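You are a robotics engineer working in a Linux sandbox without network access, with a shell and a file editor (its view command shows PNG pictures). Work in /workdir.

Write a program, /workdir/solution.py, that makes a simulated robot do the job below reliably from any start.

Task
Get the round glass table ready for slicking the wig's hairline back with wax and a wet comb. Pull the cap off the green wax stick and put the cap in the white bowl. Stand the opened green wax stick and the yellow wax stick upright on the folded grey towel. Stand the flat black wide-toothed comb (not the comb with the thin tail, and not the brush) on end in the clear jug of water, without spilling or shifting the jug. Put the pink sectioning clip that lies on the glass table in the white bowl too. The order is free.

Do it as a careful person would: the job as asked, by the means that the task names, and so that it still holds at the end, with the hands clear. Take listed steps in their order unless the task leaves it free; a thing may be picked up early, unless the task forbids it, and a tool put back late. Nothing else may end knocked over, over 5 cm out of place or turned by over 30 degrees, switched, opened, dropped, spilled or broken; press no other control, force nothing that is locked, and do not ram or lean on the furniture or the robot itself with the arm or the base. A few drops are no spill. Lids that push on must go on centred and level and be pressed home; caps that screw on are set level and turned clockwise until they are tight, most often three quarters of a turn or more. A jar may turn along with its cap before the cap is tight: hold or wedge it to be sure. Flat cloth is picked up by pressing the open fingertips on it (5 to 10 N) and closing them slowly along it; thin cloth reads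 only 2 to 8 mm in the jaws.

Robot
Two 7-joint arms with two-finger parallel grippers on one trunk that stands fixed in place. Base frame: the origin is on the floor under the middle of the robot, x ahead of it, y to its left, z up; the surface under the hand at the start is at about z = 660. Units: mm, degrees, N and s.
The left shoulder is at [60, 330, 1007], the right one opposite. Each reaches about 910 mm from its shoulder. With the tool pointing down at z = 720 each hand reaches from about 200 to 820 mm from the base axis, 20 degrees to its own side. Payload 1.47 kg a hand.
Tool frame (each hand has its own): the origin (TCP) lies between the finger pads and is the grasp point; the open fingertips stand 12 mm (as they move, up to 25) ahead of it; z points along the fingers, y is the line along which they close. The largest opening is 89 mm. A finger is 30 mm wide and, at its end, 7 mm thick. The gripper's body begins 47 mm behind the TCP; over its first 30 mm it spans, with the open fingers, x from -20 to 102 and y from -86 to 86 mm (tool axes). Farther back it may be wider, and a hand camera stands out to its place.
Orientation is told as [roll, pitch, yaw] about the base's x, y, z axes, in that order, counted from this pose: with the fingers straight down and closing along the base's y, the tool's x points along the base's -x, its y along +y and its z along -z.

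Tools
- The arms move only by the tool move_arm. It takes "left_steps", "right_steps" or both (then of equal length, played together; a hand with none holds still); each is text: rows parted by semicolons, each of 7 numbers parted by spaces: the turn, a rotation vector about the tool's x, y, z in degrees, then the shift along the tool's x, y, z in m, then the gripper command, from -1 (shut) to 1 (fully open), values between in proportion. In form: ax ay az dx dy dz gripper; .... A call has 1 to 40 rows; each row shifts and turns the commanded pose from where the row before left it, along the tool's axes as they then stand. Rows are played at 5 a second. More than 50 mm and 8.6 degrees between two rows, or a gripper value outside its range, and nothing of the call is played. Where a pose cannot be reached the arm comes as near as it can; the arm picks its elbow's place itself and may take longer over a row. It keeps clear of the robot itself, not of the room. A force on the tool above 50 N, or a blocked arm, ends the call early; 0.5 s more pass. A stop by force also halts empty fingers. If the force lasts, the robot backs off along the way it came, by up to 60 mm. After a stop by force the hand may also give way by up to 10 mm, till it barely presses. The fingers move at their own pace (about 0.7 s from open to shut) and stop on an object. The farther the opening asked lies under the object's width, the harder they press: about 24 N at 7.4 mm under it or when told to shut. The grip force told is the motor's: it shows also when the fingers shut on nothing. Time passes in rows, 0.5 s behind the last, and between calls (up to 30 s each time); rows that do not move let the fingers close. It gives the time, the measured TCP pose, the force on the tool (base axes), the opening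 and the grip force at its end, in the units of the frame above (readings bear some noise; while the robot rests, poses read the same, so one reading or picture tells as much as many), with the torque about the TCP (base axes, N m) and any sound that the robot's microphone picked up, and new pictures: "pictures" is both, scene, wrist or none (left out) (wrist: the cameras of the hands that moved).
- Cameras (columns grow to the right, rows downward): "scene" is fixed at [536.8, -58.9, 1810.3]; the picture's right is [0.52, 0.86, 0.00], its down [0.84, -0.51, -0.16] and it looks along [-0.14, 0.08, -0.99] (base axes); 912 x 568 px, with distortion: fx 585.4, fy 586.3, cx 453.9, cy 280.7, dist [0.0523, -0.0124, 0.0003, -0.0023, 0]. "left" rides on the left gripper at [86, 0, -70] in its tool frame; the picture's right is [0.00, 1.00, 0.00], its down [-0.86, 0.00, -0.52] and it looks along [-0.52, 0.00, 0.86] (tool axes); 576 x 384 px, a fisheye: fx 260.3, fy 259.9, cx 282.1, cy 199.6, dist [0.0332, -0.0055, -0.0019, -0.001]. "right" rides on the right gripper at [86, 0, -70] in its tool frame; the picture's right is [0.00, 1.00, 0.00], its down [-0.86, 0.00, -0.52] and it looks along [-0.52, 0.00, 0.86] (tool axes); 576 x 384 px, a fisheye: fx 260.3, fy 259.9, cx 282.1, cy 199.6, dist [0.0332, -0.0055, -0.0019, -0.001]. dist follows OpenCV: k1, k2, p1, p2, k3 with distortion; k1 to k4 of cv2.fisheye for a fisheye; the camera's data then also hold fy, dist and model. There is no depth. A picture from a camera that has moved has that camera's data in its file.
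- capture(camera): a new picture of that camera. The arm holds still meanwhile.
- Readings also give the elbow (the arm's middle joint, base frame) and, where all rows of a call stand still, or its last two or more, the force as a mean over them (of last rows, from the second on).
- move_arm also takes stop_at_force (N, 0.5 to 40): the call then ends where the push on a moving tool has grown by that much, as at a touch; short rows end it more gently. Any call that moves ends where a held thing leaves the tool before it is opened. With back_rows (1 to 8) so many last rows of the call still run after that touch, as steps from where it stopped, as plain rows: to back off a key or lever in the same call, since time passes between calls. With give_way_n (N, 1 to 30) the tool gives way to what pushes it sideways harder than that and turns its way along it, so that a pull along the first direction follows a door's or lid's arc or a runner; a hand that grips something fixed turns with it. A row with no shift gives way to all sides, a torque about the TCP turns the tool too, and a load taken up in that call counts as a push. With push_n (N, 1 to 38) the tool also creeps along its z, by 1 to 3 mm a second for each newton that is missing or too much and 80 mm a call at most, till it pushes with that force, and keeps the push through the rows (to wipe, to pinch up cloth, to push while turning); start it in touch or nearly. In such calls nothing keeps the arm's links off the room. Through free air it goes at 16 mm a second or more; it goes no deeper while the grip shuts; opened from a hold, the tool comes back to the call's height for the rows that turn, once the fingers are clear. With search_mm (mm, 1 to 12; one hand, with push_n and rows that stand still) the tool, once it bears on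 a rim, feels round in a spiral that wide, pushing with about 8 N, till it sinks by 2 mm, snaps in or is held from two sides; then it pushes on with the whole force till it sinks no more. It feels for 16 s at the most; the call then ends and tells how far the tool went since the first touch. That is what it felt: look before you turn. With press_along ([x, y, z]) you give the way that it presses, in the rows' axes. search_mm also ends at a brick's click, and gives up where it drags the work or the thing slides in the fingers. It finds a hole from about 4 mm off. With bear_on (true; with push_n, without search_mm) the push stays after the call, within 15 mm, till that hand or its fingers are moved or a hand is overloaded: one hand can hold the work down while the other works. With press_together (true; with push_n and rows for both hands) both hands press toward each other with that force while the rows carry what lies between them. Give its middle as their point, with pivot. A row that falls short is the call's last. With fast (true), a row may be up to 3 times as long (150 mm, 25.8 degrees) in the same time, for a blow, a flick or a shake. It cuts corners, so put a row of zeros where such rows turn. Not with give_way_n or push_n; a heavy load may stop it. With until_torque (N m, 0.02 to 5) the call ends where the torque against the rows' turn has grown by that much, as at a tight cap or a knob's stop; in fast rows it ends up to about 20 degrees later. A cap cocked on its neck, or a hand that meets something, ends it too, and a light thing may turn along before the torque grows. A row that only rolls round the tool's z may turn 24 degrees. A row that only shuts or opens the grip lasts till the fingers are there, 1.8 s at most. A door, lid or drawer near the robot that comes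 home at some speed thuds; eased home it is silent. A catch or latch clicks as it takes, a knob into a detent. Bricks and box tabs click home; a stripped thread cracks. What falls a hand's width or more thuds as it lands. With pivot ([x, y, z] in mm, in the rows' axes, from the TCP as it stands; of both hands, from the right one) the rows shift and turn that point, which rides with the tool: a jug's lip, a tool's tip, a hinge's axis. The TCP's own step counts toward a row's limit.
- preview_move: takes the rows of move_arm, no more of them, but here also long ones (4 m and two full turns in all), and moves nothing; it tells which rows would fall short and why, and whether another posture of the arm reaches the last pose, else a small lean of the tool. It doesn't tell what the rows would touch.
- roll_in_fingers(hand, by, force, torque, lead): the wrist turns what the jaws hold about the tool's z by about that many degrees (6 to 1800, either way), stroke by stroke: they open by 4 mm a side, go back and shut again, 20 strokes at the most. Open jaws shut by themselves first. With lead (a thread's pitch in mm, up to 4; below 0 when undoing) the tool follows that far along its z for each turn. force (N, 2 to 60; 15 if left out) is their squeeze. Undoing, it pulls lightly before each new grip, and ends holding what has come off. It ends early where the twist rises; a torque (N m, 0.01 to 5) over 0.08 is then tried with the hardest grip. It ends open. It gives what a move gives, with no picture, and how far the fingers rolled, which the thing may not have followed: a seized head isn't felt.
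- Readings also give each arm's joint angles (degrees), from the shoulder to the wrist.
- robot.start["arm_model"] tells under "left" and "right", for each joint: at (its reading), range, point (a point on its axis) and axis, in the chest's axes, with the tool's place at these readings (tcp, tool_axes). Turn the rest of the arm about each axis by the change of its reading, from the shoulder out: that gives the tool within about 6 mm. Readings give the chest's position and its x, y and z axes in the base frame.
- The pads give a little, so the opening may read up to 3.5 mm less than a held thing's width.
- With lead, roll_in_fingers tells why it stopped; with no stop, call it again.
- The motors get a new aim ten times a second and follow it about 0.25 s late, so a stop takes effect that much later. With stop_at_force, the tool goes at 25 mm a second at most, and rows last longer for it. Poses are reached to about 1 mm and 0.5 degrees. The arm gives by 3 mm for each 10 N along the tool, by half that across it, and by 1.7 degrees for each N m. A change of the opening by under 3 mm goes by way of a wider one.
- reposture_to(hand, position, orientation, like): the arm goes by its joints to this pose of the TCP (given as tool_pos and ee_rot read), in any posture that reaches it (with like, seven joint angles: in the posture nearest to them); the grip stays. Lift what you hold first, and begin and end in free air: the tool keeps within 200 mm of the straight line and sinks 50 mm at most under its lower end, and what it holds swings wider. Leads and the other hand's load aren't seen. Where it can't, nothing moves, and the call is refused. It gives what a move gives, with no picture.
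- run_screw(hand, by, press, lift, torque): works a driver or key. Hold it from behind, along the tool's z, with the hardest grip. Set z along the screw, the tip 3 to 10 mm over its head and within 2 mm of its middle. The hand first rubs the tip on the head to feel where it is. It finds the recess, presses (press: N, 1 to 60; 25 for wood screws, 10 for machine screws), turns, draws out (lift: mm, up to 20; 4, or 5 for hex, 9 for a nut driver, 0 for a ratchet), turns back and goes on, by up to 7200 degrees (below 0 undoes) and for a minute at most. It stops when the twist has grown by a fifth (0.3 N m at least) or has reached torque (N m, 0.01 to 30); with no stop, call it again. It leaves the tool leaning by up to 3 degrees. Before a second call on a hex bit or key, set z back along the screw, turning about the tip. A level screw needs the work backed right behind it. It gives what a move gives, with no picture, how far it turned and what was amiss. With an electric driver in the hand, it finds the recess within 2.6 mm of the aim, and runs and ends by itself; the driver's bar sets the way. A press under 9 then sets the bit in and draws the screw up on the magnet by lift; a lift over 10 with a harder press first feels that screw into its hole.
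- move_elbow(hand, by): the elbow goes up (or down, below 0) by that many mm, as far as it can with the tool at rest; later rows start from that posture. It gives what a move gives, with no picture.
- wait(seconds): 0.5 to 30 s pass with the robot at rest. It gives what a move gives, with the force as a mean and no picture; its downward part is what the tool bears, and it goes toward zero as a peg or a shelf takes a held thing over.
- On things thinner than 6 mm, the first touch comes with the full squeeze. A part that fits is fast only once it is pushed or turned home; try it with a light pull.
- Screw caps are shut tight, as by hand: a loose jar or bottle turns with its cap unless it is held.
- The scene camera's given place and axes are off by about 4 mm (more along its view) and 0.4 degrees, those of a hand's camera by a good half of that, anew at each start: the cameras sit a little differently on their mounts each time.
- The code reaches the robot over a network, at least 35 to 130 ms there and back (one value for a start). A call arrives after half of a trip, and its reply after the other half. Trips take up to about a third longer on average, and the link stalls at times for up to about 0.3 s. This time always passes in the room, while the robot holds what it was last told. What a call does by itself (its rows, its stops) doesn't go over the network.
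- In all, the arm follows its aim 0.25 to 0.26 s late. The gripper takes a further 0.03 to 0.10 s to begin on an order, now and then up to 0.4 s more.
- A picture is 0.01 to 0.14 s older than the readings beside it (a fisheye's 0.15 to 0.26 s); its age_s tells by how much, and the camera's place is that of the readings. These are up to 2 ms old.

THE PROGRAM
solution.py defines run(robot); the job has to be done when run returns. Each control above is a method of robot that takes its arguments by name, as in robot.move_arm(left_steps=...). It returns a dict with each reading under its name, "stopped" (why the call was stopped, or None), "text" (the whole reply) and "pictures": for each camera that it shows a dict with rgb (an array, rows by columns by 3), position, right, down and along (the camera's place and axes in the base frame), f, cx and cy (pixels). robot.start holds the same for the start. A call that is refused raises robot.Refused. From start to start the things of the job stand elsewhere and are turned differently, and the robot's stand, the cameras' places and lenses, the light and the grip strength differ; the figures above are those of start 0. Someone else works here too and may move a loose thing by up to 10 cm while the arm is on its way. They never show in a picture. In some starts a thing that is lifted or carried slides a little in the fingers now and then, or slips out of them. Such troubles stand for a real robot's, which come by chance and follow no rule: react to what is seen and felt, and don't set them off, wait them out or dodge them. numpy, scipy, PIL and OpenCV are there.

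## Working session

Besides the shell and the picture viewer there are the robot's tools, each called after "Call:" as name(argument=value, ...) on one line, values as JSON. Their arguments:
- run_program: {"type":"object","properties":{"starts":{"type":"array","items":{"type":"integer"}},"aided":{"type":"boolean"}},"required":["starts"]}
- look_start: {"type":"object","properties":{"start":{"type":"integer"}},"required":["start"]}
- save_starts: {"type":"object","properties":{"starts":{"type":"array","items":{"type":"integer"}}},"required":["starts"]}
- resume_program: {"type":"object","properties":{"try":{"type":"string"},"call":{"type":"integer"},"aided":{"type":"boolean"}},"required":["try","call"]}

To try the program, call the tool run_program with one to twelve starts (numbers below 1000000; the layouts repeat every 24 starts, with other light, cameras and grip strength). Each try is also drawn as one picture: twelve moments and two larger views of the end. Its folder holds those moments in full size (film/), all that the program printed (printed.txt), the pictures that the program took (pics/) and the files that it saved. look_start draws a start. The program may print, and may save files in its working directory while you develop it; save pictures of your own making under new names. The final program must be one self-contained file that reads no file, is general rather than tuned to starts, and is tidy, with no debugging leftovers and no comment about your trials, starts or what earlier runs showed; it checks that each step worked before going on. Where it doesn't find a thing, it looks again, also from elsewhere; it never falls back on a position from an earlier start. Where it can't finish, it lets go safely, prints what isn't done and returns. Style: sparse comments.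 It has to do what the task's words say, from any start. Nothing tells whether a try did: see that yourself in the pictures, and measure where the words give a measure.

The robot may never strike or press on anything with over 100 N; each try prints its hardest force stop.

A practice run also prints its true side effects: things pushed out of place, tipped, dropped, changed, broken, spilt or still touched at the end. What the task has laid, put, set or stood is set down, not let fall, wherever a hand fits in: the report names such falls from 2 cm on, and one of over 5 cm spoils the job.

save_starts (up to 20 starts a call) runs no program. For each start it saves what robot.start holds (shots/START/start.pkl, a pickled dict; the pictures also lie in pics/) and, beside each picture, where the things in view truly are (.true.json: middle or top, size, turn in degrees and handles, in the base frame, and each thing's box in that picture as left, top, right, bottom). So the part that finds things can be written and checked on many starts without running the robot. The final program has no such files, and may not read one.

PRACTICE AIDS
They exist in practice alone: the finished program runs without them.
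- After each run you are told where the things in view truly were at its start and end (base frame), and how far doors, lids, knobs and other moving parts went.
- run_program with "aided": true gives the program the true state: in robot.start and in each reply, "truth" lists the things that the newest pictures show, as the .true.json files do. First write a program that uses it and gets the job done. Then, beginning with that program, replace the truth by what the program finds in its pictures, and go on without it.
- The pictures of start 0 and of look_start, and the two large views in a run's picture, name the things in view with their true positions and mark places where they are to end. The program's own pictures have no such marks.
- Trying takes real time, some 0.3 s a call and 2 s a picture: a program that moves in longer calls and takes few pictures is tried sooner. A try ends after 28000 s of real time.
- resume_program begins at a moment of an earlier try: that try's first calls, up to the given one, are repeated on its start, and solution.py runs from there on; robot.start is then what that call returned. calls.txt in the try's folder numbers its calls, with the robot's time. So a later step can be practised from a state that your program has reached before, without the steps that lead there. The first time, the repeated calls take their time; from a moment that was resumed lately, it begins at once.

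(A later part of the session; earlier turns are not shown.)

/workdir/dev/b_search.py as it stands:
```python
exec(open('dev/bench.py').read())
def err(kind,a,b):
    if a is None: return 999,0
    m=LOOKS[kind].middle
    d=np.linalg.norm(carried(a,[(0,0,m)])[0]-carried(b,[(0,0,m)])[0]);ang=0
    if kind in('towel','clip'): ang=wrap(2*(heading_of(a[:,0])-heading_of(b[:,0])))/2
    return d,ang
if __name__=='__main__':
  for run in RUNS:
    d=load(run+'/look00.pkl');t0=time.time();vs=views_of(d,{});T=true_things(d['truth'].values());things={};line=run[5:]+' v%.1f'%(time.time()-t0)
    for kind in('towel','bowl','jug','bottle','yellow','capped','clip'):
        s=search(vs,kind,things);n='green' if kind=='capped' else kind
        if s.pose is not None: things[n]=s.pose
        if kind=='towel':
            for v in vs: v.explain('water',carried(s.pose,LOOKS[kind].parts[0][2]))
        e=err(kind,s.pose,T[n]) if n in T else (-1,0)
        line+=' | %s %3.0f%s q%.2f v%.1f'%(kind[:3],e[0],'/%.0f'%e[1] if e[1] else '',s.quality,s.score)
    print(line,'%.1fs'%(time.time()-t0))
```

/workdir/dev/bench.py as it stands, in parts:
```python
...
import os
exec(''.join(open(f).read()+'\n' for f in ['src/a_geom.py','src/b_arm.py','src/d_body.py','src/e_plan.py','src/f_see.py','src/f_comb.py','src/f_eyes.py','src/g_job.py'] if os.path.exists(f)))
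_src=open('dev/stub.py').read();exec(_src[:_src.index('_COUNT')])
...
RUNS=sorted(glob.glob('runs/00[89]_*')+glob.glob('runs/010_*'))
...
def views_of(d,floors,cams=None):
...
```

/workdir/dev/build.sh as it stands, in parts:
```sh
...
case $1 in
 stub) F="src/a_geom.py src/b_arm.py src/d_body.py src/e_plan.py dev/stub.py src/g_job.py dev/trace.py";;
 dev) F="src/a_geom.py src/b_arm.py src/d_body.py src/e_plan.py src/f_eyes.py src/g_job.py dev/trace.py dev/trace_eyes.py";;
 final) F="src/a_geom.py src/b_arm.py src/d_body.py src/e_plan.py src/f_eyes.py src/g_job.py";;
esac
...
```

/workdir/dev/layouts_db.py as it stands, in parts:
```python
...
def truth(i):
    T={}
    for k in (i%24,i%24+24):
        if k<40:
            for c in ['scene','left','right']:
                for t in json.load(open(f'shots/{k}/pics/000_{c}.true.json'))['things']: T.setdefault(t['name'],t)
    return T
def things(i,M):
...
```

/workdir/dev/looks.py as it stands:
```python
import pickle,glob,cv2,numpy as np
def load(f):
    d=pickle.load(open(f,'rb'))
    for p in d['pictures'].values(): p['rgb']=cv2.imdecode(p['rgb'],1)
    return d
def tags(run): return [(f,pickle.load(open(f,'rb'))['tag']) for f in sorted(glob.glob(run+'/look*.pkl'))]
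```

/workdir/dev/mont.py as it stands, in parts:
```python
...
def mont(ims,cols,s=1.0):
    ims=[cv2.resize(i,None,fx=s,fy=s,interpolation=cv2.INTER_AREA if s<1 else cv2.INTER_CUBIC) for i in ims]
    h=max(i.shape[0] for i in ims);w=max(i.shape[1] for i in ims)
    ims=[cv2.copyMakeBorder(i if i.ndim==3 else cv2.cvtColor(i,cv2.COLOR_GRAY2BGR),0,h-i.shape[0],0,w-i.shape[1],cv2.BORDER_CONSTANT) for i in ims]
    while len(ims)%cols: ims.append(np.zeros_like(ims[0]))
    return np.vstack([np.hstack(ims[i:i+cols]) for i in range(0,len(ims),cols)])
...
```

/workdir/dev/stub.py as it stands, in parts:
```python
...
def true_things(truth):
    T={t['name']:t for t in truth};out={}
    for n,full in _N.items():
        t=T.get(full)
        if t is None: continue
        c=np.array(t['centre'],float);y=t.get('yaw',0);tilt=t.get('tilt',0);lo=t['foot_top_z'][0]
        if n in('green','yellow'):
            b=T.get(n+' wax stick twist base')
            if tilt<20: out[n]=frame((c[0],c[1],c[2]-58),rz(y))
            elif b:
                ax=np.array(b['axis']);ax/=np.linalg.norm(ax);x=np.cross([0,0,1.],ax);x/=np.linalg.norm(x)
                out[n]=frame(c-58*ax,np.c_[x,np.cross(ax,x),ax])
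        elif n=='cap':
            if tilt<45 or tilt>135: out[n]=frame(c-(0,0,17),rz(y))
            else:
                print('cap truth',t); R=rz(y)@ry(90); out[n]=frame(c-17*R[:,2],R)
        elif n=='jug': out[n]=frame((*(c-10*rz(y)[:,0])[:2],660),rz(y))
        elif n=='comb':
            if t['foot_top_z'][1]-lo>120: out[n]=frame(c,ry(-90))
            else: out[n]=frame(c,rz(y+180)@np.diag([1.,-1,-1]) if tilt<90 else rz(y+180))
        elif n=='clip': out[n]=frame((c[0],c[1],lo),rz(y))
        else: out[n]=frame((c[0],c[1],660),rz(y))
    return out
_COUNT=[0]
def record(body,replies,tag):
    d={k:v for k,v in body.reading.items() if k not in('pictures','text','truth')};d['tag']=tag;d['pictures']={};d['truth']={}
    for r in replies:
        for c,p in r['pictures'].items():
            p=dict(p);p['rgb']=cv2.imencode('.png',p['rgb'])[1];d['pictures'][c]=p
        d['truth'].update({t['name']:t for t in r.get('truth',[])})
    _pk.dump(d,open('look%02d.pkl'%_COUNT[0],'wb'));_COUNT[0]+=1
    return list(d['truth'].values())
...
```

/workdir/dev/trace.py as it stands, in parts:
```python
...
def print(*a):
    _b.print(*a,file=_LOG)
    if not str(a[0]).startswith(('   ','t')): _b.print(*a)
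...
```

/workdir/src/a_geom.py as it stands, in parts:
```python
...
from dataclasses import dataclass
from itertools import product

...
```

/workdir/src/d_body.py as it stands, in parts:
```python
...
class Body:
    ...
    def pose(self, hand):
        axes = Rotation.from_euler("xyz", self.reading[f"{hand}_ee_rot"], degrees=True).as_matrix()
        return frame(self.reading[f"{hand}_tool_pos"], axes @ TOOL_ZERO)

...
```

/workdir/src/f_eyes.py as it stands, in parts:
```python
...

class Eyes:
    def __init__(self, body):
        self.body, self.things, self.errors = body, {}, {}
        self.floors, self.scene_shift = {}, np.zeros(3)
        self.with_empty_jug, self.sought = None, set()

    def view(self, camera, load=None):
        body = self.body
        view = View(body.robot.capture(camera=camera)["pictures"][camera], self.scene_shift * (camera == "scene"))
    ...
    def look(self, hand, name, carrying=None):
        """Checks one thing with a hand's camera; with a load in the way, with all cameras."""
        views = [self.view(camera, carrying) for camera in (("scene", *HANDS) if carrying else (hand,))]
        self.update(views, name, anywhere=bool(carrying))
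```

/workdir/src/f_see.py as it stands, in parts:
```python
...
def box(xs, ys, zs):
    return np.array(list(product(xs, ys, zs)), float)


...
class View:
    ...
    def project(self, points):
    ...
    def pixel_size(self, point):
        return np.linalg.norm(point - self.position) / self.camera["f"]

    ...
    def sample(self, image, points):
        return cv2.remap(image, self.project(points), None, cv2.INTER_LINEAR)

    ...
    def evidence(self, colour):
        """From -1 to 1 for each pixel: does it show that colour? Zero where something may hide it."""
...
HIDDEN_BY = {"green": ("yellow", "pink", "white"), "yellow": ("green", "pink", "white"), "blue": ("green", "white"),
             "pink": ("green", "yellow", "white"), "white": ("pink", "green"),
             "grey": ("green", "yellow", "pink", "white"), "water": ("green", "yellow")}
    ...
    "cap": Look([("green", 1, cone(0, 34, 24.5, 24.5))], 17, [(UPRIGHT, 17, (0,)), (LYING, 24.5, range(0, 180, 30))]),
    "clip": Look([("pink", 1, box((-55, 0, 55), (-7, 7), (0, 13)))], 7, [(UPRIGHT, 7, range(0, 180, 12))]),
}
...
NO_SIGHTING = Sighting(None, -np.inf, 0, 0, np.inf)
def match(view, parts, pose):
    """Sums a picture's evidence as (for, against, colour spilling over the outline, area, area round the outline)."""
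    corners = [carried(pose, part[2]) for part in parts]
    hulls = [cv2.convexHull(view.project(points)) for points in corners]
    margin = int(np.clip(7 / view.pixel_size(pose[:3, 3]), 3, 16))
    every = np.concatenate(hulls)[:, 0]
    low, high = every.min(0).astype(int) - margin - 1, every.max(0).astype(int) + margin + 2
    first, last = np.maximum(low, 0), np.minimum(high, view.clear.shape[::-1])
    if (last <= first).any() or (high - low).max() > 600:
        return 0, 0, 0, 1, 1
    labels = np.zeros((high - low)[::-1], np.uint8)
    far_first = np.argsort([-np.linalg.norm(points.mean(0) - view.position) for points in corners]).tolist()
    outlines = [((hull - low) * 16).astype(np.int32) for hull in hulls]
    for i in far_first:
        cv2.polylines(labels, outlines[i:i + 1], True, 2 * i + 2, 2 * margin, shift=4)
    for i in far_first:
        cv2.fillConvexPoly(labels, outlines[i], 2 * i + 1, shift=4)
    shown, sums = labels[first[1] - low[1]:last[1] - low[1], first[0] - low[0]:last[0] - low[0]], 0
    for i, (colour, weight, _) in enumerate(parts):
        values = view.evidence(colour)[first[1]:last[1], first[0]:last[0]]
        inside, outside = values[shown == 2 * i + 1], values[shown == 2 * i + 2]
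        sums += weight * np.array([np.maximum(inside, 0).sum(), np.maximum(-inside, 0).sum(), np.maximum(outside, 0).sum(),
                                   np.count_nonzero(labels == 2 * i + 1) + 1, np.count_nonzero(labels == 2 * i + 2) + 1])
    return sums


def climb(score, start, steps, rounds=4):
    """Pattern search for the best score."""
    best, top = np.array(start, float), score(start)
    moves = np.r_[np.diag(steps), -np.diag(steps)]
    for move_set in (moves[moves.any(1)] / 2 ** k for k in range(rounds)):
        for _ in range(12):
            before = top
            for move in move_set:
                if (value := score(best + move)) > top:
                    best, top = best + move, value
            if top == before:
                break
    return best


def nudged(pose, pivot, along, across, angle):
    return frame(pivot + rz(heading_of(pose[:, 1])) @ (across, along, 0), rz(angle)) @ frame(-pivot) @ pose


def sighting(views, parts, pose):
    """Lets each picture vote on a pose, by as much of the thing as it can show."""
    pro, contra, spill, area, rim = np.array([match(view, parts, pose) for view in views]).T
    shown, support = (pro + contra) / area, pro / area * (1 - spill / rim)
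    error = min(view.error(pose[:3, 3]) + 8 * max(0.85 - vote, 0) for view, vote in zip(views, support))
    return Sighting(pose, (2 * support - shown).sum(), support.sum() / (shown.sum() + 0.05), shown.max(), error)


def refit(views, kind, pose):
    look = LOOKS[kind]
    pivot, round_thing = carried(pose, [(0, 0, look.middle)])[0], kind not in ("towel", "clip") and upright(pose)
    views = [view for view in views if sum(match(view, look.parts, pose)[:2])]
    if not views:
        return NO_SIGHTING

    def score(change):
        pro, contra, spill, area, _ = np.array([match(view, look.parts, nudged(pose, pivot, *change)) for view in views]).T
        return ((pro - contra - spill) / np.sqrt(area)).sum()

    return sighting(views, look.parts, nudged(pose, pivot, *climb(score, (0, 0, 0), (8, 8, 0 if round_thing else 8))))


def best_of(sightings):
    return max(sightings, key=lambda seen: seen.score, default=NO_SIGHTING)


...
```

```bash
cd /workdir && python - <<'P'
s=open('src/f_see.py').read()
a=s.index("    views = [view for view in views if sum(match");b=s.index("def best_of")
s=s[:a]+'''    pro, contra, _, area, _ = np.array([match(view, look.parts, pose) for view in views]).T
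    shown = (pro + contra) / area
    useful = shown > 0.35 * shown.max()
    if not useful.any():
        return NO_SIGHTING
    views, weights = list(compress(views, useful)), (shown / np.sqrt(area))[useful]

    def score(change):
        return weights @ [match(view, look.parts, nudged(pose, pivot, *change)) for view in views] @ (1, -1, -1, 0, 0)

    best = climb(score, (0, 0, 0), (12, 12, 0 if round_thing else 10), 5)
    return sighting(views, look.parts, nudged(pose, pivot, *best))


'''+s[b:]
s=s.replace('''"white": ("pink", "green"),''','''"white": ("pink", "green", "water"),''')
open('src/f_see.py','w').write(s)
s=open('src/a_geom.py').read().replace("import product","import compress, product");open('src/a_geom.py','w').write(s)
P
python -u dev/b_close.py > out/a.txt 2>&1 & python -u dev/b_search.py | cut -c17-200; wait; cat out/a.txt
```

```text
| tow   3/0 q0.75 v1.5 | bow   3 q0.79 v1.5 | jug   4 q0.64 v0.8 | bot  -1 q0.58 v0.3 | yel   6 q0.63 v0.7 | cap   7 q0.77 v1.5 | cli   8/-1 q0.58 v0.5 5.8s
| tow   9/0 q0.73 v1.4 | bow   7 q0.71 v0.9 | jug   8 q0.57 v0.5 | bot  -1 q0.55 v0.2 | yel   8 q0.70 v1.0 | cap   2 q0.74 v1.0 | cli   3/-1 q0.87 v0.8 4.3s
| tow  10/1 q0.82 v1.9 | bow   7 q0.63 v0.8 | jug   2 q0.67 v1.0 | bot   3 q0.60 v0.4 | yel   3 q0.68 v0.9 | cap   2 q0.80 v1.6 | cli  11/1 q0.62 v0.7 5.3s
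| tow   4/1 q0.87 v2.1 | bow   3 q0.75 v1.3 | jug   5 q0.74 v1.3 | bot   2 q0.54 v0.1 | yel   5 q0.74 v1.3 | cap   3 q0.87 v2.2 | cli   2 q0.82 v1.8 4.3s
| tow   2/0 q0.77 v1.6 | bow   3 q0.75 v1.4 | jug   3 q0.66 v0.9 | bot  -1 q0.55 v0.2 | yel   6 q0.68 v1.0 | cap   6 q0.80 v1.7 | cli   6/1 q0.74 v1.2 4.3s
| tow   3/-0 q0.86 v1.9 | bow   4 q0.66 v1.0 | jug   3 q0.66 v1.0 | bot   7 q0.70 v0.6 | yel   5 q0.70 v1.0 | cap   0 q0.79 v1.7 | cli   5 q0.82 v1.8 5.8s
| tow   2/0 q0.82 v1.7 | bow   2 q0.68 v1.0 | jug   8 q0.67 v1.0 | bot  18 q0.67 v0.3 | yel   6 q0.69 v1.0 | cap   5 q0.81 v1.8 | cli   4/2 q0.85 v1.4 3.7s
| tow   4/-0 q0.86 v1.9 | bow   1 q0.64 v0.9 | jug   6 q0.68 v1.0 | bot   8 q0.54 v0.2 | yel   4 q0.72 v1.1 | cap   3 q0.73 v1.4 | cli   4/0 q0.80 v1.4 3.9s
| tow   7/-0 q0.78 v1.7 | bow   6 q0.80 v1.0 | jug   3 q0.71 v1.1 | bot  -1 q0.57 v0.3 | yel   3 q0.75 v1.3 | cap   3 q0.91 v1.9 | cli   3/2 q0.71 v1.2 4.6s
 | tow   4/-1 q0.87 v2.2 | bow   4 q0.73 v1.3 | jug   8 q0.77 v1.5 | bot  14 q0.57 v0.2 | yel   4 q0.79 v1.5 | cap   5 q0.84 v1.9 | cli   6/1 q0.77 v1.3 6.6s
 | tow   7/2 q0.76 v1.6 | bow   5 q0.74 v1.3 | jug   7 q0.66 v0.9 | bot  -1 q0.58 v0.3 | yel   5 q0.63 v0.7 | cap   8 q0.79 v1.4 | cli   8/-0 q0.71 v0.9 6.0s
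 | tow   3/-0 q0.78 v1.7 | bow   4 q0.75 v1.3 | jug  10 q0.75 v1.4 | bot  -1 q0.58 v0.2 | yel   4 q0.72 v1.1 | cap   8 q0.84 v1.9 | cli   9/1 q0.84 v1.6 6.1s
 | tow   5/-0 q0.85 v2.0 | bow   1 q0.78 v1.7 | jug   4 q0.74 v1.1 | bot   6 q0.68 v0.5 | yel   3 q0.69 v1.0 | cap   3 q0.88 v2.2 | cli   4/0 q0.89 v2.2 5.6s
 | tow   7 q0.85 v1.7 | bow   5 q0.66 v1.0 | jug   9 q0.70 v1.1 | bot  17 q0.56 v0.2 | yel   4 q0.54 v0.3 | cap   4 q0.78 v1.6 | cli   6/3 q0.64 v0.7 5.7s
| tow   4/0 q0.86 v2.1 | bow   3 q0.74 v1.3 | jug   3 q0.73 v1.3 | bot   2 q0.56 v0.2 | yel   5 q0.75 v1.3 | cap   3 q0.88 v2.2 | cli   3/1 q0.82 v1.8 7.5s
| tow   5/1 q0.85 v1.8 | bow   3 q0.66 v1.0 | jug   3 q0.66 v0.9 | bot   8 q0.70 v0.6 | yel   6 q0.70 v1.0 | cap   1 q0.79 v1.7 | cli   6/0 q0.82 v1.9 7.0s
| tow   4/1 q0.81 v1.8 | bow   3 q0.69 v1.1 | jug   3 q0.76 v1.3 | bot   5 q0.54 v0.2 | yel   5 q0.71 v1.1 | cap   3 q0.79 v1.6 | cli   5/3 q0.69 v0.9 7.0s
('bowl', 0) 34 err med 3.4 p90 6.6 max 8.1 ang max 0.0 | q min 0.55 med 0.77 seen min 0.35 med 0.78 errest 5.9 009_start2/look19 010_start15/look23
('cap', 0) 1 err med 1.0 p90 1.0 max 1.0 ang max 0.0 | q min 0.87 med 0.87 seen min 0.42 med 0.42 errest 7.5 009_start5/look08 009_start5/look08
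('cap', 1) 1 err med 0.9 p90 0.9 max 0.9 ang max 0.0 | q min 0.92 med 0.92 seen min 0.94 med 0.94 errest 3.7 009_start5/look10 009_start5/look10
('cap', 2) 1 err med 0.5 p90 0.5 max 0.5 ang max 0.0 | q min 0.88 med 0.88 seen min 0.89 med 0.89 errest 3.1 009_start5/look11 009_start5/look11
('capped', 0) 17 err med 3.3 p90 5.0 max 7.6 ang max 0.0 | q min 0.85 med 0.89 seen min 0.88 med 0.94 errest 3.8 010_start23/look05 010_start23/look05
('capped', 1) 17 err med 4.0 p90 5.8 max 8.0 ang max 0.0 | q min 0.68 med 0.86 seen min 0.91 med 0.95 errest 3.0 010_start23/look06 010_start23/look06
('capped', 2) 8 err med 2.6 p90 3.1 max 3.2 ang max 0.0 | q min 0.62 med 0.85 seen min 0.88 med 0.96 errest 3.1 010_start5/look07 010_start23/look07
('clip', 0) 17 err med 3.0 p90 6.3 max 23.2 ang max 1.1 | q min 0.79 med 0.89 seen min 0.91 med 0.96 errest 3.6 010_start19/look20 010_start19/look20
('clip', 1) 17 err med 1.4 p90 5.9 max 15.4 ang max 0.9 | q min 0.83 med 0.87 seen min 0.84 med 0.97 errest 2.9 010_start3/look21 009_start5/look23
('clip', 2) 8 err med 3.2 p90 4.3 max 5.6 ang max 1.3 | q min 0.84 med 0.85 seen min 0.75 med 0.96 errest 2.8 010_start19/look22 010_start3/look22
('green', 0) 17 err med 1.8 p90 3.6 max 3.8 ang max 0.0 | q min 0.86 med 0.92 seen min 0.91 med 0.93 errest 3.7 009_start1/look09 009_start4/look09
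('green', 1) 17 err med 1.4 p90 2.9 max 3.4 ang max 0.0 | q min 0.88 med 0.93 seen min 0.91 med 0.98 errest 3.1 009_start1/look10 009_start1/look10
('green', 2) 8 err med 1.9 p90 2.2 max 2.3 ang max 0.0 | q min 0.85 med 0.90 seen min 0.95 med 0.97 errest 3.0 010_start19/look12 010_start19/look12
('jug', 0) 16 err med 5.6 p90 9.4 max 11.8 ang max 0.0 | q min 0.46 med 0.70 seen min 0.83 med 0.94 errest 6.9 009_start1/look23 009_start1/look23
('towel', 0) 34 err med 4.2 p90 7.5 max 10.0 ang max 2.5 | q min 0.69 med 0.82 seen min 0.56 med 0.78 errest 6.2 009_start8/look11 009_start1/look15
('yellow', 0) 18 err med 2.0 p90 4.1 max 5.1 ang max 0.0 | q min 0.72 med 0.90 seen min 0.70 med 0.88 errest 3.7 010_start23/look15 008_start0/look13
('yellow', 1) 18 err med 2.3 p90 4.6 max 5.3 ang max 0.0 | q min 0.52 med 0.82 seen min 0.47 med 0.80 errest 4.4 010_start23/look16 009_start8/look14
('yellow', 2) 9 err med 4.4 p90 5.8 max 8.0 ang max 0.0 | q min 0.44 med 0.73 seen min 0.52 med 0.81 errest 4.7 010_start11/look17 010_start11/look17
```

```bash
cd /workdir && python - <<'P'
s=open('src/f_see.py').read()
a=s.index("    labels = np.zeros((high - low)");b=s.index("def climb")
s=s[:a]+'''    free, masks, sums = np.ones((high - low)[::-1], np.float32), {}, 0
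    near_first = np.argsort([np.linalg.norm(points.mean(0) - view.position) for points in corners]).tolist()
    for rim, i in product((False, True), near_first):
        drawn, outline = np.zeros(free.shape, np.uint8), ((hulls[i] - low) * 16).astype(np.int32)
        if rim:
            cv2.polylines(drawn, [outline], True, 255, 2 * margin, shift=4)
        else:
            cv2.fillConvexPoly(drawn, outline, 255, cv2.LINE_AA, 4)
        masks[rim, i] = free * drawn / 255
        free -= masks[rim, i]
    window = np.s_[first[1] - low[1]:last[1] - low[1], first[0] - low[0]:last[0] - low[0]]
    for i, (colour, weight, _) in enumerate(parts):
        values = view.evidence(colour)[first[1]:last[1], first[0]:last[0]]
        pro, inside, outside = np.maximum(values, 0), masks[False, i], masks[True, i]
        sums += weight * np.array([np.vdot(inside[window], pro), np.vdot(inside[window], pro - values),
                                   np.vdot(outside[window], pro), inside.sum() + 1, outside.sum() + 1])
    return sums


'''+s[b:]
s=s.replace('box((-55, 0, 55), (-7, 7), (0, 13))','box((-55, 0, 55), (-6, 6), (0, 13))')
open('src/f_see.py','w').write(s)
P
python -u dev/b_close.py > out/a.txt 2>&1 & python -u dev/b_search.py | cut -c17-200 | tail -8; wait; cat out/a.txt
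```

```text
 | tow   4 q0.87 v2.1 | bow   3 q0.72 v1.2 | jug   8 q0.76 v1.5 | bot  14 q0.56 v0.2 | yel   4 q0.78 v1.4 | cap   5 q0.84 v1.9 | cli   6/-1 q0.71 v1.0 7.7s
 | tow   5/1 q0.76 v1.6 | bow   5 q0.75 v1.3 | jug   7 q0.65 v0.9 | bot  -1 q0.57 v0.2 | yel   5 q0.62 v0.7 | cap   8 q0.79 v1.3 | cli   9/-1 q0.68 v0.9 7.1s
 | tow   3/-2 q0.76 v1.6 | bow   4 q0.75 v1.3 | jug   9 q0.74 v1.4 | bot  -1 q0.56 v0.2 | yel   3 q0.71 v1.0 | cap   8 q0.84 v1.9 | cli   7/1 q0.81 v1.5 8.1s
 | tow   5/-0 q0.84 v2.0 | bow   1 q0.79 v1.8 | jug   5 q0.75 v1.2 | bot   6 q0.65 v0.4 | yel   3 q0.67 v0.9 | cap   3 q0.88 v2.2 | cli   3/0 q0.87 v2.1 5.8s
 | tow   8/-1 q0.84 v1.7 | bow   5 q0.66 v1.0 | jug   7 q0.69 v1.1 | bot  18 q0.55 v0.2 | yel   4 q0.54 v0.2 | cap   3 q0.78 v1.6 | cli   5/4 q0.62 v0.6 6.5s
| tow   4/0 q0.86 v2.1 | bow   3 q0.75 v1.4 | jug   5 q0.74 v1.3 | bot   2 q0.54 v0.1 | yel   5 q0.75 v1.3 | cap   3 q0.88 v2.2 | cli   3/-1 q0.79 v1.6 7.5s
| tow   5/-0 q0.85 v1.8 | bow   3 q0.68 v1.1 | jug   2 q0.66 v0.9 | bot   7 q0.67 v0.5 | yel   5 q0.69 v1.0 | cap   0 q0.80 v1.7 | cli   4/1 q0.80 v1.7 7.4s
| tow   4/1 q0.80 v1.7 | bow   3 q0.70 v1.2 | jug   2 q0.76 v1.3 | bot   5 q0.52 v0.1 | yel   5 q0.70 v1.0 | cap   2 q0.79 v1.6 | cli   6/0 q0.65 v0.8 6.2s
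('bowl', 0) 34 err med 3.2 p90 6.6 max 7.4 ang max 0.0 | q min 0.54 med 0.78 seen min 0.35 med 0.78 errest 6.0 009_start2/look19 010_start15/look23
('cap', 0) 1 err med 1.0 p90 1.0 max 1.0 ang max 0.0 | q min 0.86 med 0.86 seen min 0.42 med 0.42 errest 7.6 009_start5/look08 009_start5/look08
('cap', 1) 1 err med 0.9 p90 0.9 max 0.9 ang max 0.0 | q min 0.92 med 0.92 seen min 0.93 med 0.93 errest 3.7 009_start5/look10 009_start5/look10
('cap', 2) 1 err med 0.5 p90 0.5 max 0.5 ang max 0.0 | q min 0.87 med 0.87 seen min 0.88 med 0.88 errest 3.2 009_start5/look11 009_start5/look11
('capped', 0) 17 err med 3.5 p90 5.0 max 7.6 ang max 0.0 | q min 0.86 med 0.88 seen min 0.87 med 0.94 errest 3.8 010_start23/look05 009_start4/look05
('capped', 1) 17 err med 3.8 p90 5.2 max 8.0 ang max 0.0 | q min 0.70 med 0.87 seen min 0.91 med 0.95 errest 3.0 010_start23/look06 010_start23/look06
('capped', 2) 8 err med 2.6 p90 3.1 max 3.2 ang max 0.0 | q min 0.62 med 0.84 seen min 0.87 med 0.96 errest 3.0 010_start5/look07 010_start23/look07
('clip', 0) 17 err med 2.6 p90 5.4 max 6.5 ang max 0.7 | q min 0.76 med 0.81 seen min 0.95 med 0.98 errest 3.7 009_start2/look17 009_start3/look17
('clip', 1) 17 err med 1.4 p90 4.9 max 6.2 ang max 0.7 | q min 0.76 med 0.84 seen min 0.88 med 0.99 errest 2.9 009_start1/look18 010_start9/look21
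('clip', 2) 8 err med 2.7 p90 4.1 max 4.9 ang max 0.7 | q min 0.79 med 0.86 seen min 0.76 med 0.98 errest 2.8 010_start19/look22 010_start9/look22
('green', 0) 17 err med 1.8 p90 3.6 max 3.8 ang max 0.0 | q min 0.90 med 0.92 seen min 0.90 med 0.92 errest 3.7 009_start1/look09 009_start4/look09
('green', 1) 17 err med 1.4 p90 2.9 max 3.4 ang max 0.0 | q min 0.87 med 0.92 seen min 0.91 med 0.98 errest 3.1 009_start1/look10 009_start1/look10
('green', 2) 8 err med 1.9 p90 2.2 max 2.3 ang max 0.0 | q min 0.84 med 0.90 seen min 0.95 med 0.96 errest 3.0 010_start19/look12 010_start19/look12
('jug', 0) 16 err med 5.3 p90 9.4 max 10.8 ang max 0.0 | q min 0.47 med 0.71 seen min 0.82 med 0.94 errest 6.8 009_start1/look23 009_start1/look23
('towel', 0) 34 err med 4.6 p90 7.8 max 10.3 ang max 2.7 | q min 0.69 med 0.81 seen min 0.56 med 0.78 errest 6.2 009_start8/look11 009_start1/look15
('yellow', 0) 18 err med 2.0 p90 4.0 max 4.7 ang max 0.0 | q min 0.70 med 0.89 seen min 0.71 med 0.88 errest 3.9 009_start7/look13 008_start0/look13
('yellow', 1) 18 err med 2.3 p90 4.7 max 5.6 ang max 0.0 | q min 0.52 med 0.83 seen min 0.48 med 0.80 errest 4.5 009_start7/look14 009_start8/look14
('yellow', 2) 9 err med 4.4 p90 5.9 max 9.5 ang max 0.0 | q min 0.44 med 0.73 seen min 0.53 med 0.81 errest 4.7 010_start11/look17 010_start11/look17
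```

```bash
cd /workdir && python - <<'P'
s=open('dev/stub.py').read()
open('dev/truth.py','w').write(s[:s.index('class Eyes')].replace("print('cap truth',t); ",""))
s=open('dev/build.sh').read()
s=s.replace("src/f_eyes.py src/g_job.py dev/trace.py dev/trace_eyes.py","src/f_see.py src/f_comb.py src/f_eyes.py src/g_job.py dev/truth.py dev/trace.py dev/trace_eyes.py").replace('src/e_plan.py src/f_eyes.py src/g_job.py"','src/e_plan.py src/f_see.py src/f_comb.py src/f_eyes.py src/g_job.py"')
open('dev/build.sh','w').write(s)
P
cat > dev/trace_eyes.py <<'P'
# ---------------------------------------------------------------- DEV: tracing the eyes
def _trace_eyes():
    import time
    init,sight,update,look,survey,visit=Eyes.__init__,Eyes.sight,Eyes.update,Eyes.look,Eyes.survey,Eyes.visit
    S={'replies':[],'tag':'','truth':{},'last':None}
    class Spy:
        def __init__(s,r): s.r=r
        def __getattr__(s,k): return getattr(s.r,k)
        def capture(s,camera):
            r=s.r.capture(camera=camera);S['replies'].append(r);return r
    def init2(s,body): body.robot=Spy(body.robot);init(s,body)
    def flush(s):
        if S['replies']:
            S['truth']=true_things(record(s.body,S['replies'],S['tag']));S['replies']=[]
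            print('   look%02d %s t%.0f cpu%.0f shift %s'%(_COUNT[0]-1,S['tag'],s.body.reading['time'],time.process_time(),s.scene_shift.round()))
    def sight2(s,views,name,anywhere):
        flush(s);out=sight(s,views,name,anywhere);S['last']=(S['last'] or '')+' %s%s q%.2f s%.2f e%.1f'%('ANY ' if anywhere else '',out[1],out[0].quality,out[0].seen,out[0].error);return out
    def update2(s,views,name,anywhere=True):
        flush(s);S['last']=None;old=s.things.get(name);update(s,views,name,anywhere);new=s.things.get(name);t=S['truth'].get(name)
        msg='LOST' if new is None else 'kept' if new is old else 'at %s'%new[:3,3].round()
        if new is not None and t is not None: msg+=' ERR %.0f'%np.hypot(*(new[:2,3]-t[:2,3]))
        print('      %s:%s -> %s'%(name,S['last'],msg))
    def tagged(f,tag):
        def g(s,*a,**k):
            S['tag']=tag(*a,**k);return f(s,*a,**k)
        return g
    Eyes.__init__,Eyes.sight,Eyes.update=init2,sight2,update2
    Eyes.look=tagged(look,lambda hand,name,carrying=None:'%s %s %s'%(hand,name,carrying[0] if carrying else '-'))
    Eyes.survey=tagged(survey,lambda:'survey');Eyes.visit=tagged(visit,lambda *a:'tour')
    nij=new_in_jug
    def nij2(*a):
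        v=nij(*a);print('      new in jug %.2f'%v);return v
    globals()['new_in_jug']=nij2
_trace_eyes()
P
dev/build.sh dev
```

```text
1602 solution.py
```

Call:
run_program(starts=[48,49], aided=true)

```text
start 48: the program ran to its end; ended at 287 s after 173 calls; force stops 0; side effects: none; picture: runs/011_start48/film.png
truly, at the start (base frame, mm): green hair wax stick middle [467.0, -113.0, 718.0], turned 45.0 degrees; tint bowl middle [326.0, 6.0, 689.0], turned -144.0 degrees; folded hand towel middle [715.0, 132.0, 687.0], turned 153.0 degrees; yellow hair wax stick middle [565.0, -322.0, 718.0], turned 23.0 degrees; wide-tooth comb middle [483.0, 334.0, 663.0], turned -112.0 degrees; water jug middle [647.0, -135.0, 717.0], turned 179.0 degrees; sectioning clip middle [397.0, -158.0, 665.0], turned 133.0 degrees; wax stick cap middle [467.0, -113.0, 766.0], turned 45.0 degrees; yellow stick wax middle [565.0, -322.0, 760.0], slid to 8.0 (shut 0.0, open 8.0); pink clip jaw middle [397.0, -158.0, 672.0], turned to -0.0 degrees (shut 0.0, open 28.0); green wax stick twist base middle [467.0, -113.0, 666.0], turned to -0.0 degrees (shut 0.0, open 540.0); yellow wax stick twist base middle [565.0, -322.0, 666.0], turned to 540.0 degrees (shut 0.0, open 540.0); foam mousse pump middle [744.0, 388.0, 821.0], slid to -0.0 (shut 0.0, open 13.0)
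truly, at the end (base frame, mm): green hair wax stick middle [668.0, 159.0, 774.0], turned 43.0 degrees; tint bowl middle [327.0, 5.0, 689.0], turned -144.0 degrees; folded hand towel middle [715.0, 132.0, 687.0], turned 153.0 degrees; yellow hair wax stick middle [750.0, 80.0, 774.0], turned -37.0 degrees; wide-tooth comb middle [676.0, -155.0, 755.0], turned 132.0 degrees; water jug middle [647.0, -135.0, 717.0], turned 179.0 degrees; sectioning clip middle [312.0, -2.0, 695.0], turned -35.0 degrees
truly, parts that move: yellow stick wax slides from 0 (shut) to 8 (open) mm: 8 at the start, 8 to 8 on the way, 8 at the end; pink clip jaw turns from 0 (shut) to 28 (open) degrees: -0 at the start, -0 to -0 on the way, -0 at the end; green wax stick twist base turns from 0 (shut) to 540 (open) degrees: -0 at the start, -0 to -0 on the way, -0 at the end; yellow wax stick twist base turns from 0 (shut) to 540 (open) degrees: 540 at the start, 539.2 to 540 on the way, 539.2 at the end; foam mousse pump slides from 0 (shut) to 13 (open) mm: -0 at the start, -0 to -0 on the way, -0 at the end
Done.

start 49: the program ran to its end; ended at 963 s after 576 calls; force stops 0; side effects: none; picture: runs/011_start49/film.png
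truly, at the start (base frame, mm): green hair wax stick middle [361.0, -361.0, 718.0], turned 45.0 degrees; tint bowl middle [242.0, -242.0, 689.0], turned 141.0 degrees; folded hand towel middle [561.0, -118.0, 687.0], turned 129.0 degrees; yellow hair wax stick middle [459.0, -569.0, 718.0], turned 23.0 degrees; wide-tooth comb middle [234.0, -52.0, 663.0], turned -145.0 degrees; water jug middle [674.0, -367.0, 717.0], turned 140.0 degrees; sectioning clip middle [333.0, -503.0, 665.0], turned 38.0 degrees; wax stick cap middle [361.0, -361.0, 766.0], turned 45.0 degrees; yellow stick wax middle [459.0, -569.0, 760.0], slid to 8.0 (shut 0.0, open 8.0); foam mousse pump middle [637.0, 140.0, 821.0], slid to -0.0 (shut 0.0, open 13.0); pink clip jaw middle [333.0, -503.0, 672.0], turned to -0.0 degrees (shut 0.0, open 28.0); green wax stick twist base middle [361.0, -361.0, 666.0], turned to -0.0 degrees (shut 0.0, open 540.0); yellow wax stick twist base middle [459.0, -569.0, 666.0], turned to 540.0 degrees (shut 0.0, open 540.0); foam mousse bottle middle [636.0, 141.0, 733.0], turned 45.0 degrees; tail comb middle [608.0, -559.0, 662.0], turned 70.0 degrees
truly, at the end (base frame, mm): green hair wax stick middle [523.0, -73.0, 774.0], turned 77.0 degrees; tint bowl middle [242.0, -243.0, 689.0], turned 141.0 degrees; folded hand towel middle [561.0, -118.0, 687.0], turned 129.0 degrees; yellow hair wax stick middle [591.0, -162.0, 774.0], turned 97.0 degrees; wide-tooth comb middle [408.0, 15.0, 663.0], turned -163.0 degrees; water jug middle [674.0, -367.0, 717.0], turned 140.0 degrees; sectioning clip middle [223.0, -249.0, 696.0], turned 150.0 degrees; yellow stick wax middle [591.0, -162.0, 815.0], slid to 8.0 (shut 0.0, open 8.0); pink clip jaw middle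 [226.0, -250.0, 701.0], turned to -0.0 degrees (shut 0.0, open 28.0); wax stick cap middle [256.0, -231.0, 681.0], turned 21.0 degrees; foam mousse pump middle [637.0, 140.0, 821.0], slid to -0.0 (shut 0.0, open 13.0)
truly, parts that move: yellow stick wax slides from 0 (shut) to 8 (open) mm: 8 at the start, 8 to 8 on the way, 8 at the end; foam mousse pump slides from 0 (shut) to 13 (open) mm: -0 at the start, -0 to -0 on the way, -0 at the end; pink clip jaw turns from 0 (shut) to 28 (open) degrees: -0 at the start, -0 to -0 on the way, -0 at the end; green wax stick twist base turns from 0 (shut) to 540 (open) degrees: -0 at the start, -0 to 1.1 on the way, 1.1 at the end; yellow wax stick twist base turns from 0 (shut) to 540 (open) degrees: 540 at the start, 540 to 540 on the way, 540 at the end; pink dye pump slides from 0 (shut) to 13 (open) mm: -0 at the start, -0 to -0 on the way, -0 at the end; spray trigger turns from 0 (shut) to 22 (open) degrees: -0 at the start, -0 to -0 on the way, -0 at the end
Looking again: the left hand fell short of its aim.
Looking again: the comb was put on the table for another try.
Looking again: the comb was put on the table for another try.
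Looking again: the comb was put on the table for another try.
Looking again: the comb has moved.
Looking again: the fingertips did not touch where they should.
Looking again: the fingertips did not touch where they should.
Looking again: the fingertips did not touch where they should.
Looking again: the fingertips did not touch where they should.
Looking again: the fingertips did not touch where they should.
Looking again: the fingertips did not touch where they should.
Looking again: the fingertips did not touch where they should.
Looking again: the fingertips did not touch where they should.
Not done: the comb does not stand in the jug.
```

```bash
cd /workdir && cat runs/011_start48/log.txt | cut -c1-150 | awk '/survey/{n++} n<2 || !/^      (towel|bowl|jug|bottle).*kept/' | head -120; echo ......; grep -n "STEP comb" runs/011_start49/log.txt | head -3; awk '/STEP comb/{f=1} f' runs/011_start49/log.txt | grep -v "^      \(towel\|bowl\|bottle\|yellow\|green\|cap\|clip\)" | cut -c1-170 | head -90
```

```text
   look00 survey t10 cpu2 shift [0. 0. 0.]
      towel: ANY towel q0.71 s0.98 e7.0 -> at [708. 124. 660.] ERR 10
      bowl: ANY bowl q0.72 s0.93 e5.1 -> at [327.   9. 660.] ERR 3
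      jug: ANY jug q0.55 s0.96 e8.0 -> at [ 652. -140.  660.] ERR 7
      bottle: ANY bottle q0.63 s0.93 e9.2 -> at [753. 394. 660.]
      yellow: ANY yellow q0.54 s0.90 e7.2 -> at [ 566. -322.  660.] ERR 1
      green: ANY capped q0.70 s0.90 e6.4 -> at [ 470. -120.  660.] ERR 7
      clip: ANY clip q0.49 s0.93 e5.8 -> at [ 398. -158.  660.] ERR 1
      comb: ANY comb q0.74 s1.00 e4.4 -> at [485. 337. 663.] ERR 3
   look01 tour t29 cpu16 shift [0. 0. 0.]
      jug: jug q0.52 s0.97 e6.3 -> at [ 657. -135.  660.] ERR 0
t33 STEP cap right cost 1.9 bowl
   look02 left green - t43 cpu17 shift [0. 0. 0.]
      green: capped q0.87 s0.93 e3.8 -> at [ 468. -114.  660.] ERR 1
   look03 left green - t45 cpu18 shift [0. 0. 0.]
      green: capped q0.78 s0.94 e3.7 -> at [ 466. -115.  660.] ERR 2
   look04 left green - t47 cpu18 shift [0. 0. 0.]
      green: capped q0.71 s0.96 e4.0 -> kept ERR 2
   t66 r [ 466. -118.  823.] gap 48.4  ['heard: pop']
   look05 right bowl cap t86 cpu19 shift [0. 0. 0.]
      bowl: bowl q0.86 s0.94 e5.1 -> at [326.  10. 660.] ERR 4
   t93 r [333.  13. 698.] gap 48.4 touch 
   look06 survey t103 cpu20 shift [0. 0. 0.]
      towel: towel q0.77 s0.97 e6.1 -> at [718. 134. 660.] ERR 4
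      yellow: yellow q0.73 s0.88 e6.5 -> at [ 568. -320.  660.] ERR 3
      green: green q0.74 s0.85 e7.4 -> kept ERR 2
      cap: cap q0.84 s0.85 e7.5 -> at [345.  19. 670.]
      clip: clip q0.73 s0.96 e6.0 -> kept ERR 1
      comb: comb q0.73 s1.00 e4.4 -> at [485. 337. 663.] ERR 3
t103 STEP green left cost 0.0 towel
   look07 left green - t115 cpu26 shift [13. 10.  0.]
      green: green q0.83 s0.93 e4.0 -> kept ERR 2
   look08 left green - t117 cpu26 shift [13. 10.  0.]
      green: green q0.91 s0.99 e3.1 -> at [ 467. -114.  660.] ERR 1
   look09 left green - t119 cpu26 shift [13. 10.  0.]
      green: green q0.83 s0.98 e3.0 -> at [ 467. -114.  660.] ERR 1
   look10 left towel green t130 cpu27 shift [13. 10.  0.]
      towel: towel q0.79 s0.95 e5.1 -> at [716. 132. 660.] ERR 1
   t135 l [668. 159. 794.] gap 45.2 touch 
   look11 survey t145 cpu28 shift [13. 10.  0.]
      bottle: bottle q0.51 s0.71 e9.1 ANY bottle q0.51 s0.71 e9.1 -> at [752. 394. 660.]
      yellow: yellow q0.72 s0.86 e6.6 -> kept ERR 3
      green: green q0.79 s0.86 e6.3 -> at [673. 160. 715.] ERR 5
      cap: cap q0.85 s0.84 e7.4 -> at [344.  19. 670.]
      clip: clip q0.74 s0.96 e6.0 -> kept ERR 1
      comb: comb q0.74 s1.00 e4.4 -> kept ERR 3
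t145 STEP yellow right cost 1.4 towel
   look12 right yellow - t156 cpu32 shift [13. 10.  0.]
      yellow: yellow q0.79 s0.80 e5.2 -> at [ 560. -322.  660.] ERR 6
   look13 right yellow - t158 cpu32 shift [13. 10.  0.]
      yellow: yellow q0.61 s0.84 e5.6 -> kept ERR 6
   look14 right yellow - t160 cpu32 shift [13. 10.  0.]
      yellow: yellow q0.66 s0.80 e5.3 -> kept ERR 6
   look15 right towel yellow t173 cpu34 shift [13. 10.  0.]
   t178 r [750.  79. 793.] gap 44.9 touch 
   look16 survey t188 cpu34 shift [13. 10.  0.]
      bottle: bottle q0.51 s0.70 e9.1 ANY bottle q0.51 s0.70 e9.1 -> at [752. 394. 660.]
      yellow: yellow q0.73 s0.81 e7.8 -> at [754.  81. 715.] ERR 4
      green: green q0.79 s0.84 e6.2 -> at [672. 160. 715.] ERR 5
      cap: cap q0.85 s0.85 e7.3 -> at [346.  19. 670.]
      clip: clip q0.74 s0.96 e6.0 -> kept ERR 1
      comb: comb q0.73 s1.00 e4.4 -> kept ERR 3
t188 STEP clip left cost 0.2 bowl
   look17 left clip - t200 cpu37 shift [13. 10.  0.]
      clip: clip q0.85 s0.96 e3.6 -> at [ 400. -160.  660.] ERR 3
   look18 left clip - t202 cpu37 shift [13. 10.  0.]
      clip: clip q0.84 s0.97 e2.9 -> at [ 398. -158.  660.] ERR 1
   look19 left clip - t204 cpu38 shift [13. 10.  0.]
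      clip: clip q0.86 s0.96 e2.8 -> at [ 398. -158.  660.] ERR 1
   t209 l [ 414. -177.  684.] gap 42.1 touch 
   look20 left bowl clip t219 cpu38 shift [13. 10.  0.]
   t226 l [302.   3. 738.] gap 13.9 touch 
   look21 survey t238 cpu39 shift [13. 10.  0.]
      yellow: yellow q0.73 s0.81 e7.8 -> kept ERR 4
      green: green q0.78 s0.85 e6.2 -> kept ERR 5
      cap: cap q0.85 s0.81 e7.9 -> kept
      clip: clip q0.71 s0.76 e7.6 -> at [312.   4. 702.] ERR 6
      comb: comb q0.74 s1.00 e4.4 -> kept ERR 3
t238 STEP comb left cost 0.2 jug
   look22 left comb - t246 cpu42 shift [13. 10.  0.]
      comb: comb q0.80 s1.00 e3.7 -> at [484. 337. 663.] ERR 3
   look23 left comb - t249 cpu43 shift [13. 10.  0.]
      comb: comb q0.82 s1.00 e3.1 -> at [484. 336. 663.] ERR 2
   look24 left comb - t251 cpu43 shift [13. 10.  0.]
      comb: comb q0.82 s1.00 e2.9 -> at [484. 337. 663.] ERR 3
   t255 l [501. 403. 685.] gap 49.3 touch 
   look25 left jug comb t266 cpu44 shift [13. 10.  0.]
   t276 l [ 669. -138.  842.] gap 25.5 touch 
   look26 survey t287 cpu44 shift [13. 10.  0.]
      new in jug 0.70
      yellow: yellow q0.76 s0.80 e7.7 -> at [755.  80. 715.] ERR 5
      green: green q0.80 s0.83 e6.5 -> kept ERR 5
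      cap: cap q0.85 s0.82 e8.0 -> kept
      clip: clip q0.72 s0.74 e7.9 -> kept ERR 6
Done.
......
123:t313 STEP comb left cost 9.6 slide
141:t346 STEP comb right cost 0.2 jug
169:t421 STEP comb right cost 0.2 jug
t313 STEP comb left cost 9.6 slide
   look31 left comb - t325 cpu52 shift [-15.  11.   0.]
      comb: comb q0.62 s1.00 e3.5 -> at [236. -54. 663.] ERR 3
   look32 left comb - t328 cpu52 shift [-15.  11.   0.]
      comb: comb q0.77 s1.00 e2.8 -> at [233. -54. 663.] ERR 2
   look33 left comb - t330 cpu52 shift [-15.  11.   0.]
      comb: comb q0.79 s1.00 e2.7 -> at [233. -54. 663.] ERR 2
   t334 l [243. -23. 688.] gap 65.8 touch 
   look34 survey t346 cpu53 shift [-15.  11.   0.]
      jug: jug q0.50 s0.99 e7.7 ANY jug q0.50 s0.99 e7.6 -> kept ERR 5
      comb: comb q0.74 s1.00 e7.6 -> at [253. -44. 662.] ERR 5
t346 STEP comb right cost 0.2 jug
   look35 right comb - t358 cpu58 shift [-15.  11.   0.]
      comb: comb q0.70 s1.00 e3.7 -> at [254. -49. 662.] ERR 2
   look36 right comb - t360 cpu58 shift [-15.  11.   0.]
      comb: comb q0.73 s1.00 e3.1 -> at [255. -49. 662.] ERR 3
   look37 right comb - t362 cpu58 shift [-15.  11.   0.]
      comb: comb q0.77 s1.00 e2.9 -> at [253. -51. 662.] ERR 2
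   t368 r [292.   4. 685.] gap 49.7 touch 
   look38 right jug comb t378 cpu59 shift [-15.  11.   0.]
      jug: jug q0.50 s0.78 e11.4 ANY jug q0.53 s0.81 e10.1 -> at [ 708. -450.  660.] ERR 81
   look39 right jug comb t382 cpu60 shift [-15.  11.   0.]
      jug: jug q0.48 s0.93 e10.8 ANY jug q0.52 s0.99 e9.6 -> at [ 690. -372.  660.] ERR 9
   look40 right jug comb t385 cpu61 shift [-15.  11.   0.]
      jug: jug q0.52 s0.79 e10.2 -> at [ 702. -434.  660.] ERR 64
   t400 r [345.  67. 687.] gap 23.6 touch 
Looking again: the comb was put on the table for another try.
   look41 survey t410 cpu62 shift [-15.  11.   0.]
      jug: jug q0.53 s0.99 e7.5 -> at [ 693. -374.  660.] ERR 11
      comb: comb q0.79 s1.00 e7.7 -> at [358.  14. 663.] ERR 6
   look42 tour t416 cpu64 shift [-10.  10.   0.]
      jug: jug q0.17 s0.99 e9.1 ANY jug q0.62 s0.37 e9.1 -> at [ 617. -690.  660.] ERR 323
t421 STEP comb right cost 0.2 jug
   look43 right comb - t430 cpu68 shift [-10.  10.   0.]
      comb: comb q0.79 s1.00 e3.7 -> at [354.  10. 663.] ERR 1
   look44 right comb - t433 cpu68 shift [-10.  10.   0.]
      comb: comb q0.81 s1.00 e3.1 -> at [355.   8. 663.] ERR 2
   look45 right comb - t435 cpu68 shift [-10.  10.   0.]
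      comb: comb q0.81 s1.00 e2.9 -> at [355.   8. 663.] ERR 2
   t439 r [346.  74. 685.] gap 49.9 touch 
   look46 right jug comb t453 cpu69 shift [-10.  10.   0.]
      jug: jug q0.16 s0.96 e14.6 ANY jug q0.53 s0.99 e9.8 -> at [ 697. -374.  660.] ERR 15
   look47 right jug comb t459 cpu69 shift [-10.  10.   0.]
      jug: jug q0.51 s0.99 e9.9 ANY jug q0.57 s0.84 e11.1 -> at [ 376. -742.  660.] ERR 479
   look48 right jug comb t466 cpu70 shift [-10.  10.   0.]
      jug: jug q0.54 s0.84 e11.3 -> kept ERR 479
   t494 r [328.   9. 688.] gap 24.1 touch 
Looking again: the comb was put on the table for another try.
   look49 survey t506 cpu71 shift [-10.  10.   0.]
      jug: jug q0.22 s0.93 e11.6 ANY jug q0.48 s0.99 e8.0 -> at [ 693. -374.  660.] ERR 11
      comb: comb q0.77 s1.00 e7.7 -> at [382.  37. 664.] ERR 4
   look50 tour t512 cpu72 shift [-10.  10.   0.]
      jug: jug q0.30 s0.97 e8.0 ANY jug q0.63 s0.37 e9.0 -> at [ 619. -690.  660.] ERR 322
t516 STEP comb right cost 1.0 jug
   look51 right comb - t523 cpu75 shift [-10.  10.   0.]
      comb: comb q0.71 s1.00 e3.6 -> at [380.  33. 664.] ERR 1
   look52 right comb - t525 cpu75 shift [-10.  10.   0.]
      comb: comb q0.63 s0.69 e4.1 -> at [395.  37. 664.] ERR 17
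   look53 right comb - t527 cpu75 shift [-10.  10.   0.]
      comb: comb q0.60 s0.59 e4.3 -> at [416.  43. 664.] ERR 39
   t532 r [357.  14. 685.] gap 49.9 touch 
   look54 right jug comb t546 cpu76 shift [-10.  10.   0.]
      jug: jug q0.00 s1.00 e15.4 ANY jug q0.69 s0.53 e11.8 -> at [ 261. -790.  660.] ERR 592
   look55 right jug comb t552 cpu77 shift [-10.  10.   0.]
      jug: jug q0.68 s0.52 e12.0 -> kept ERR 592
   look56 right jug comb t568 cpu77 shift [-10.  10.   0.]
      jug: jug q0.69 s0.53 e11.8 -> kept ERR 592
   t597 r [418.  29. 704.] gap 19.7 touch 
Looking again: the comb was put on the table for another try.
   look57 survey t609 cpu78 shift [-10.  10.   0.]
      jug: jug q0.29 s0.88 e13.4 ANY jug q0.50 s0.99 e7.8 -> at [ 696. -376.  660.] ERR 15
      comb: comb q0.57 s1.00 e7.6 -> at [372.   8. 680.] ERR 36
   look58 tour t616 cpu80 shift [-10.  10.   0.]
      jug: jug q0.19 s0.96 e9.0 ANY jug q0.57 s0.67 e8.5 -> at [ 188. -189.  660.] ERR 527
t621 STEP comb right cost 0.4 jug
   look59 right comb - t632 cpu84 shift [-10.  10.   0.]
      comb: comb q0.69 s1.00 e3.5 -> at [406.  12. 680.] ERR 4
Looking again: the comb has moved.
   look60 survey t638 cpu85 shift [-10.  10.   0.]
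      jug: jug q0.40 s0.72 e8.4 ANY jug q0.53 s0.98 e7.5 -> at [ 691. -373.  660.] ERR 9
      comb: comb q0.77 s1.00 e7.7 -> kept ERR 4
   look61 tour t646 cpu87 shift [-10.  10.   0.]
      jug: jug q0.20 s0.93 e9.0 ANY jug q0.62 s0.34 e9.2 -> at [ 617. -690.  660.] ERR 323
t650 STEP comb right cost 2.9 jug
   look62 right comb - t659 cpu91 shift [-10.  10.   0.]
      comb: comb q0.64 s1.00 e3.6 -> at [421.  17. 680.] ERR 13
   look63 right comb - t662 cpu92 shift [-10.  10.   0.]
      comb: comb q0.55 s1.00 e3.1 -> at [412.  15. 680.] ERR 4
   look64 right comb - t664 cpu92 shift [-10.  10.   0.]
      comb: comb q0.54 s1.00 e2.9 -> at [415.  16. 680.] ERR 7
```

```bash
cd /workdir && cat > /tmp/p.py <<'P'
exec(open('dev/bench.py').read())
ims=[]
def crop(v,pose):
    c=v.project(pose[:3,3][None]+(0,0,55))[0];r=95/v.pixel_size(pose[:3,3]);M=np.array([[r/100,0,c[0]-r],[0,r/100,c[1]-r]])
    im=(255*(v.camera['rgb'][...,::-1]/255.)**.8).astype(np.uint8)
    return cv2.warpAffine(im,M,(200,200),flags=cv2.WARP_INVERSE_MAP|cv2.INTER_CUBIC)
for run in['runs/011_start49','runs/011_start48']+RUNS[9:14]:
    fl={};row=[];J=None
    for f,t in tags(run):
        if not(f.endswith('00.pkl') or t=='tour'): continue
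        d=load(f);T=true_things(d['truth'].values());J=T.get('jug',J)
        for v in views_of(d,fl):
            c=v.project(J[:3,3][None])[0]
            if v.sample(v.clear,J[:3,3][None,None])[0,0]>0 and len(row)<8: row.append(crop(v,J))
    ims+=row+[row[0]*0]*(8-len(row))
cv2.imwrite('out/m.png',mont(ims,8,1))
P
python /tmp/p.py
```

```text
(no output)
```

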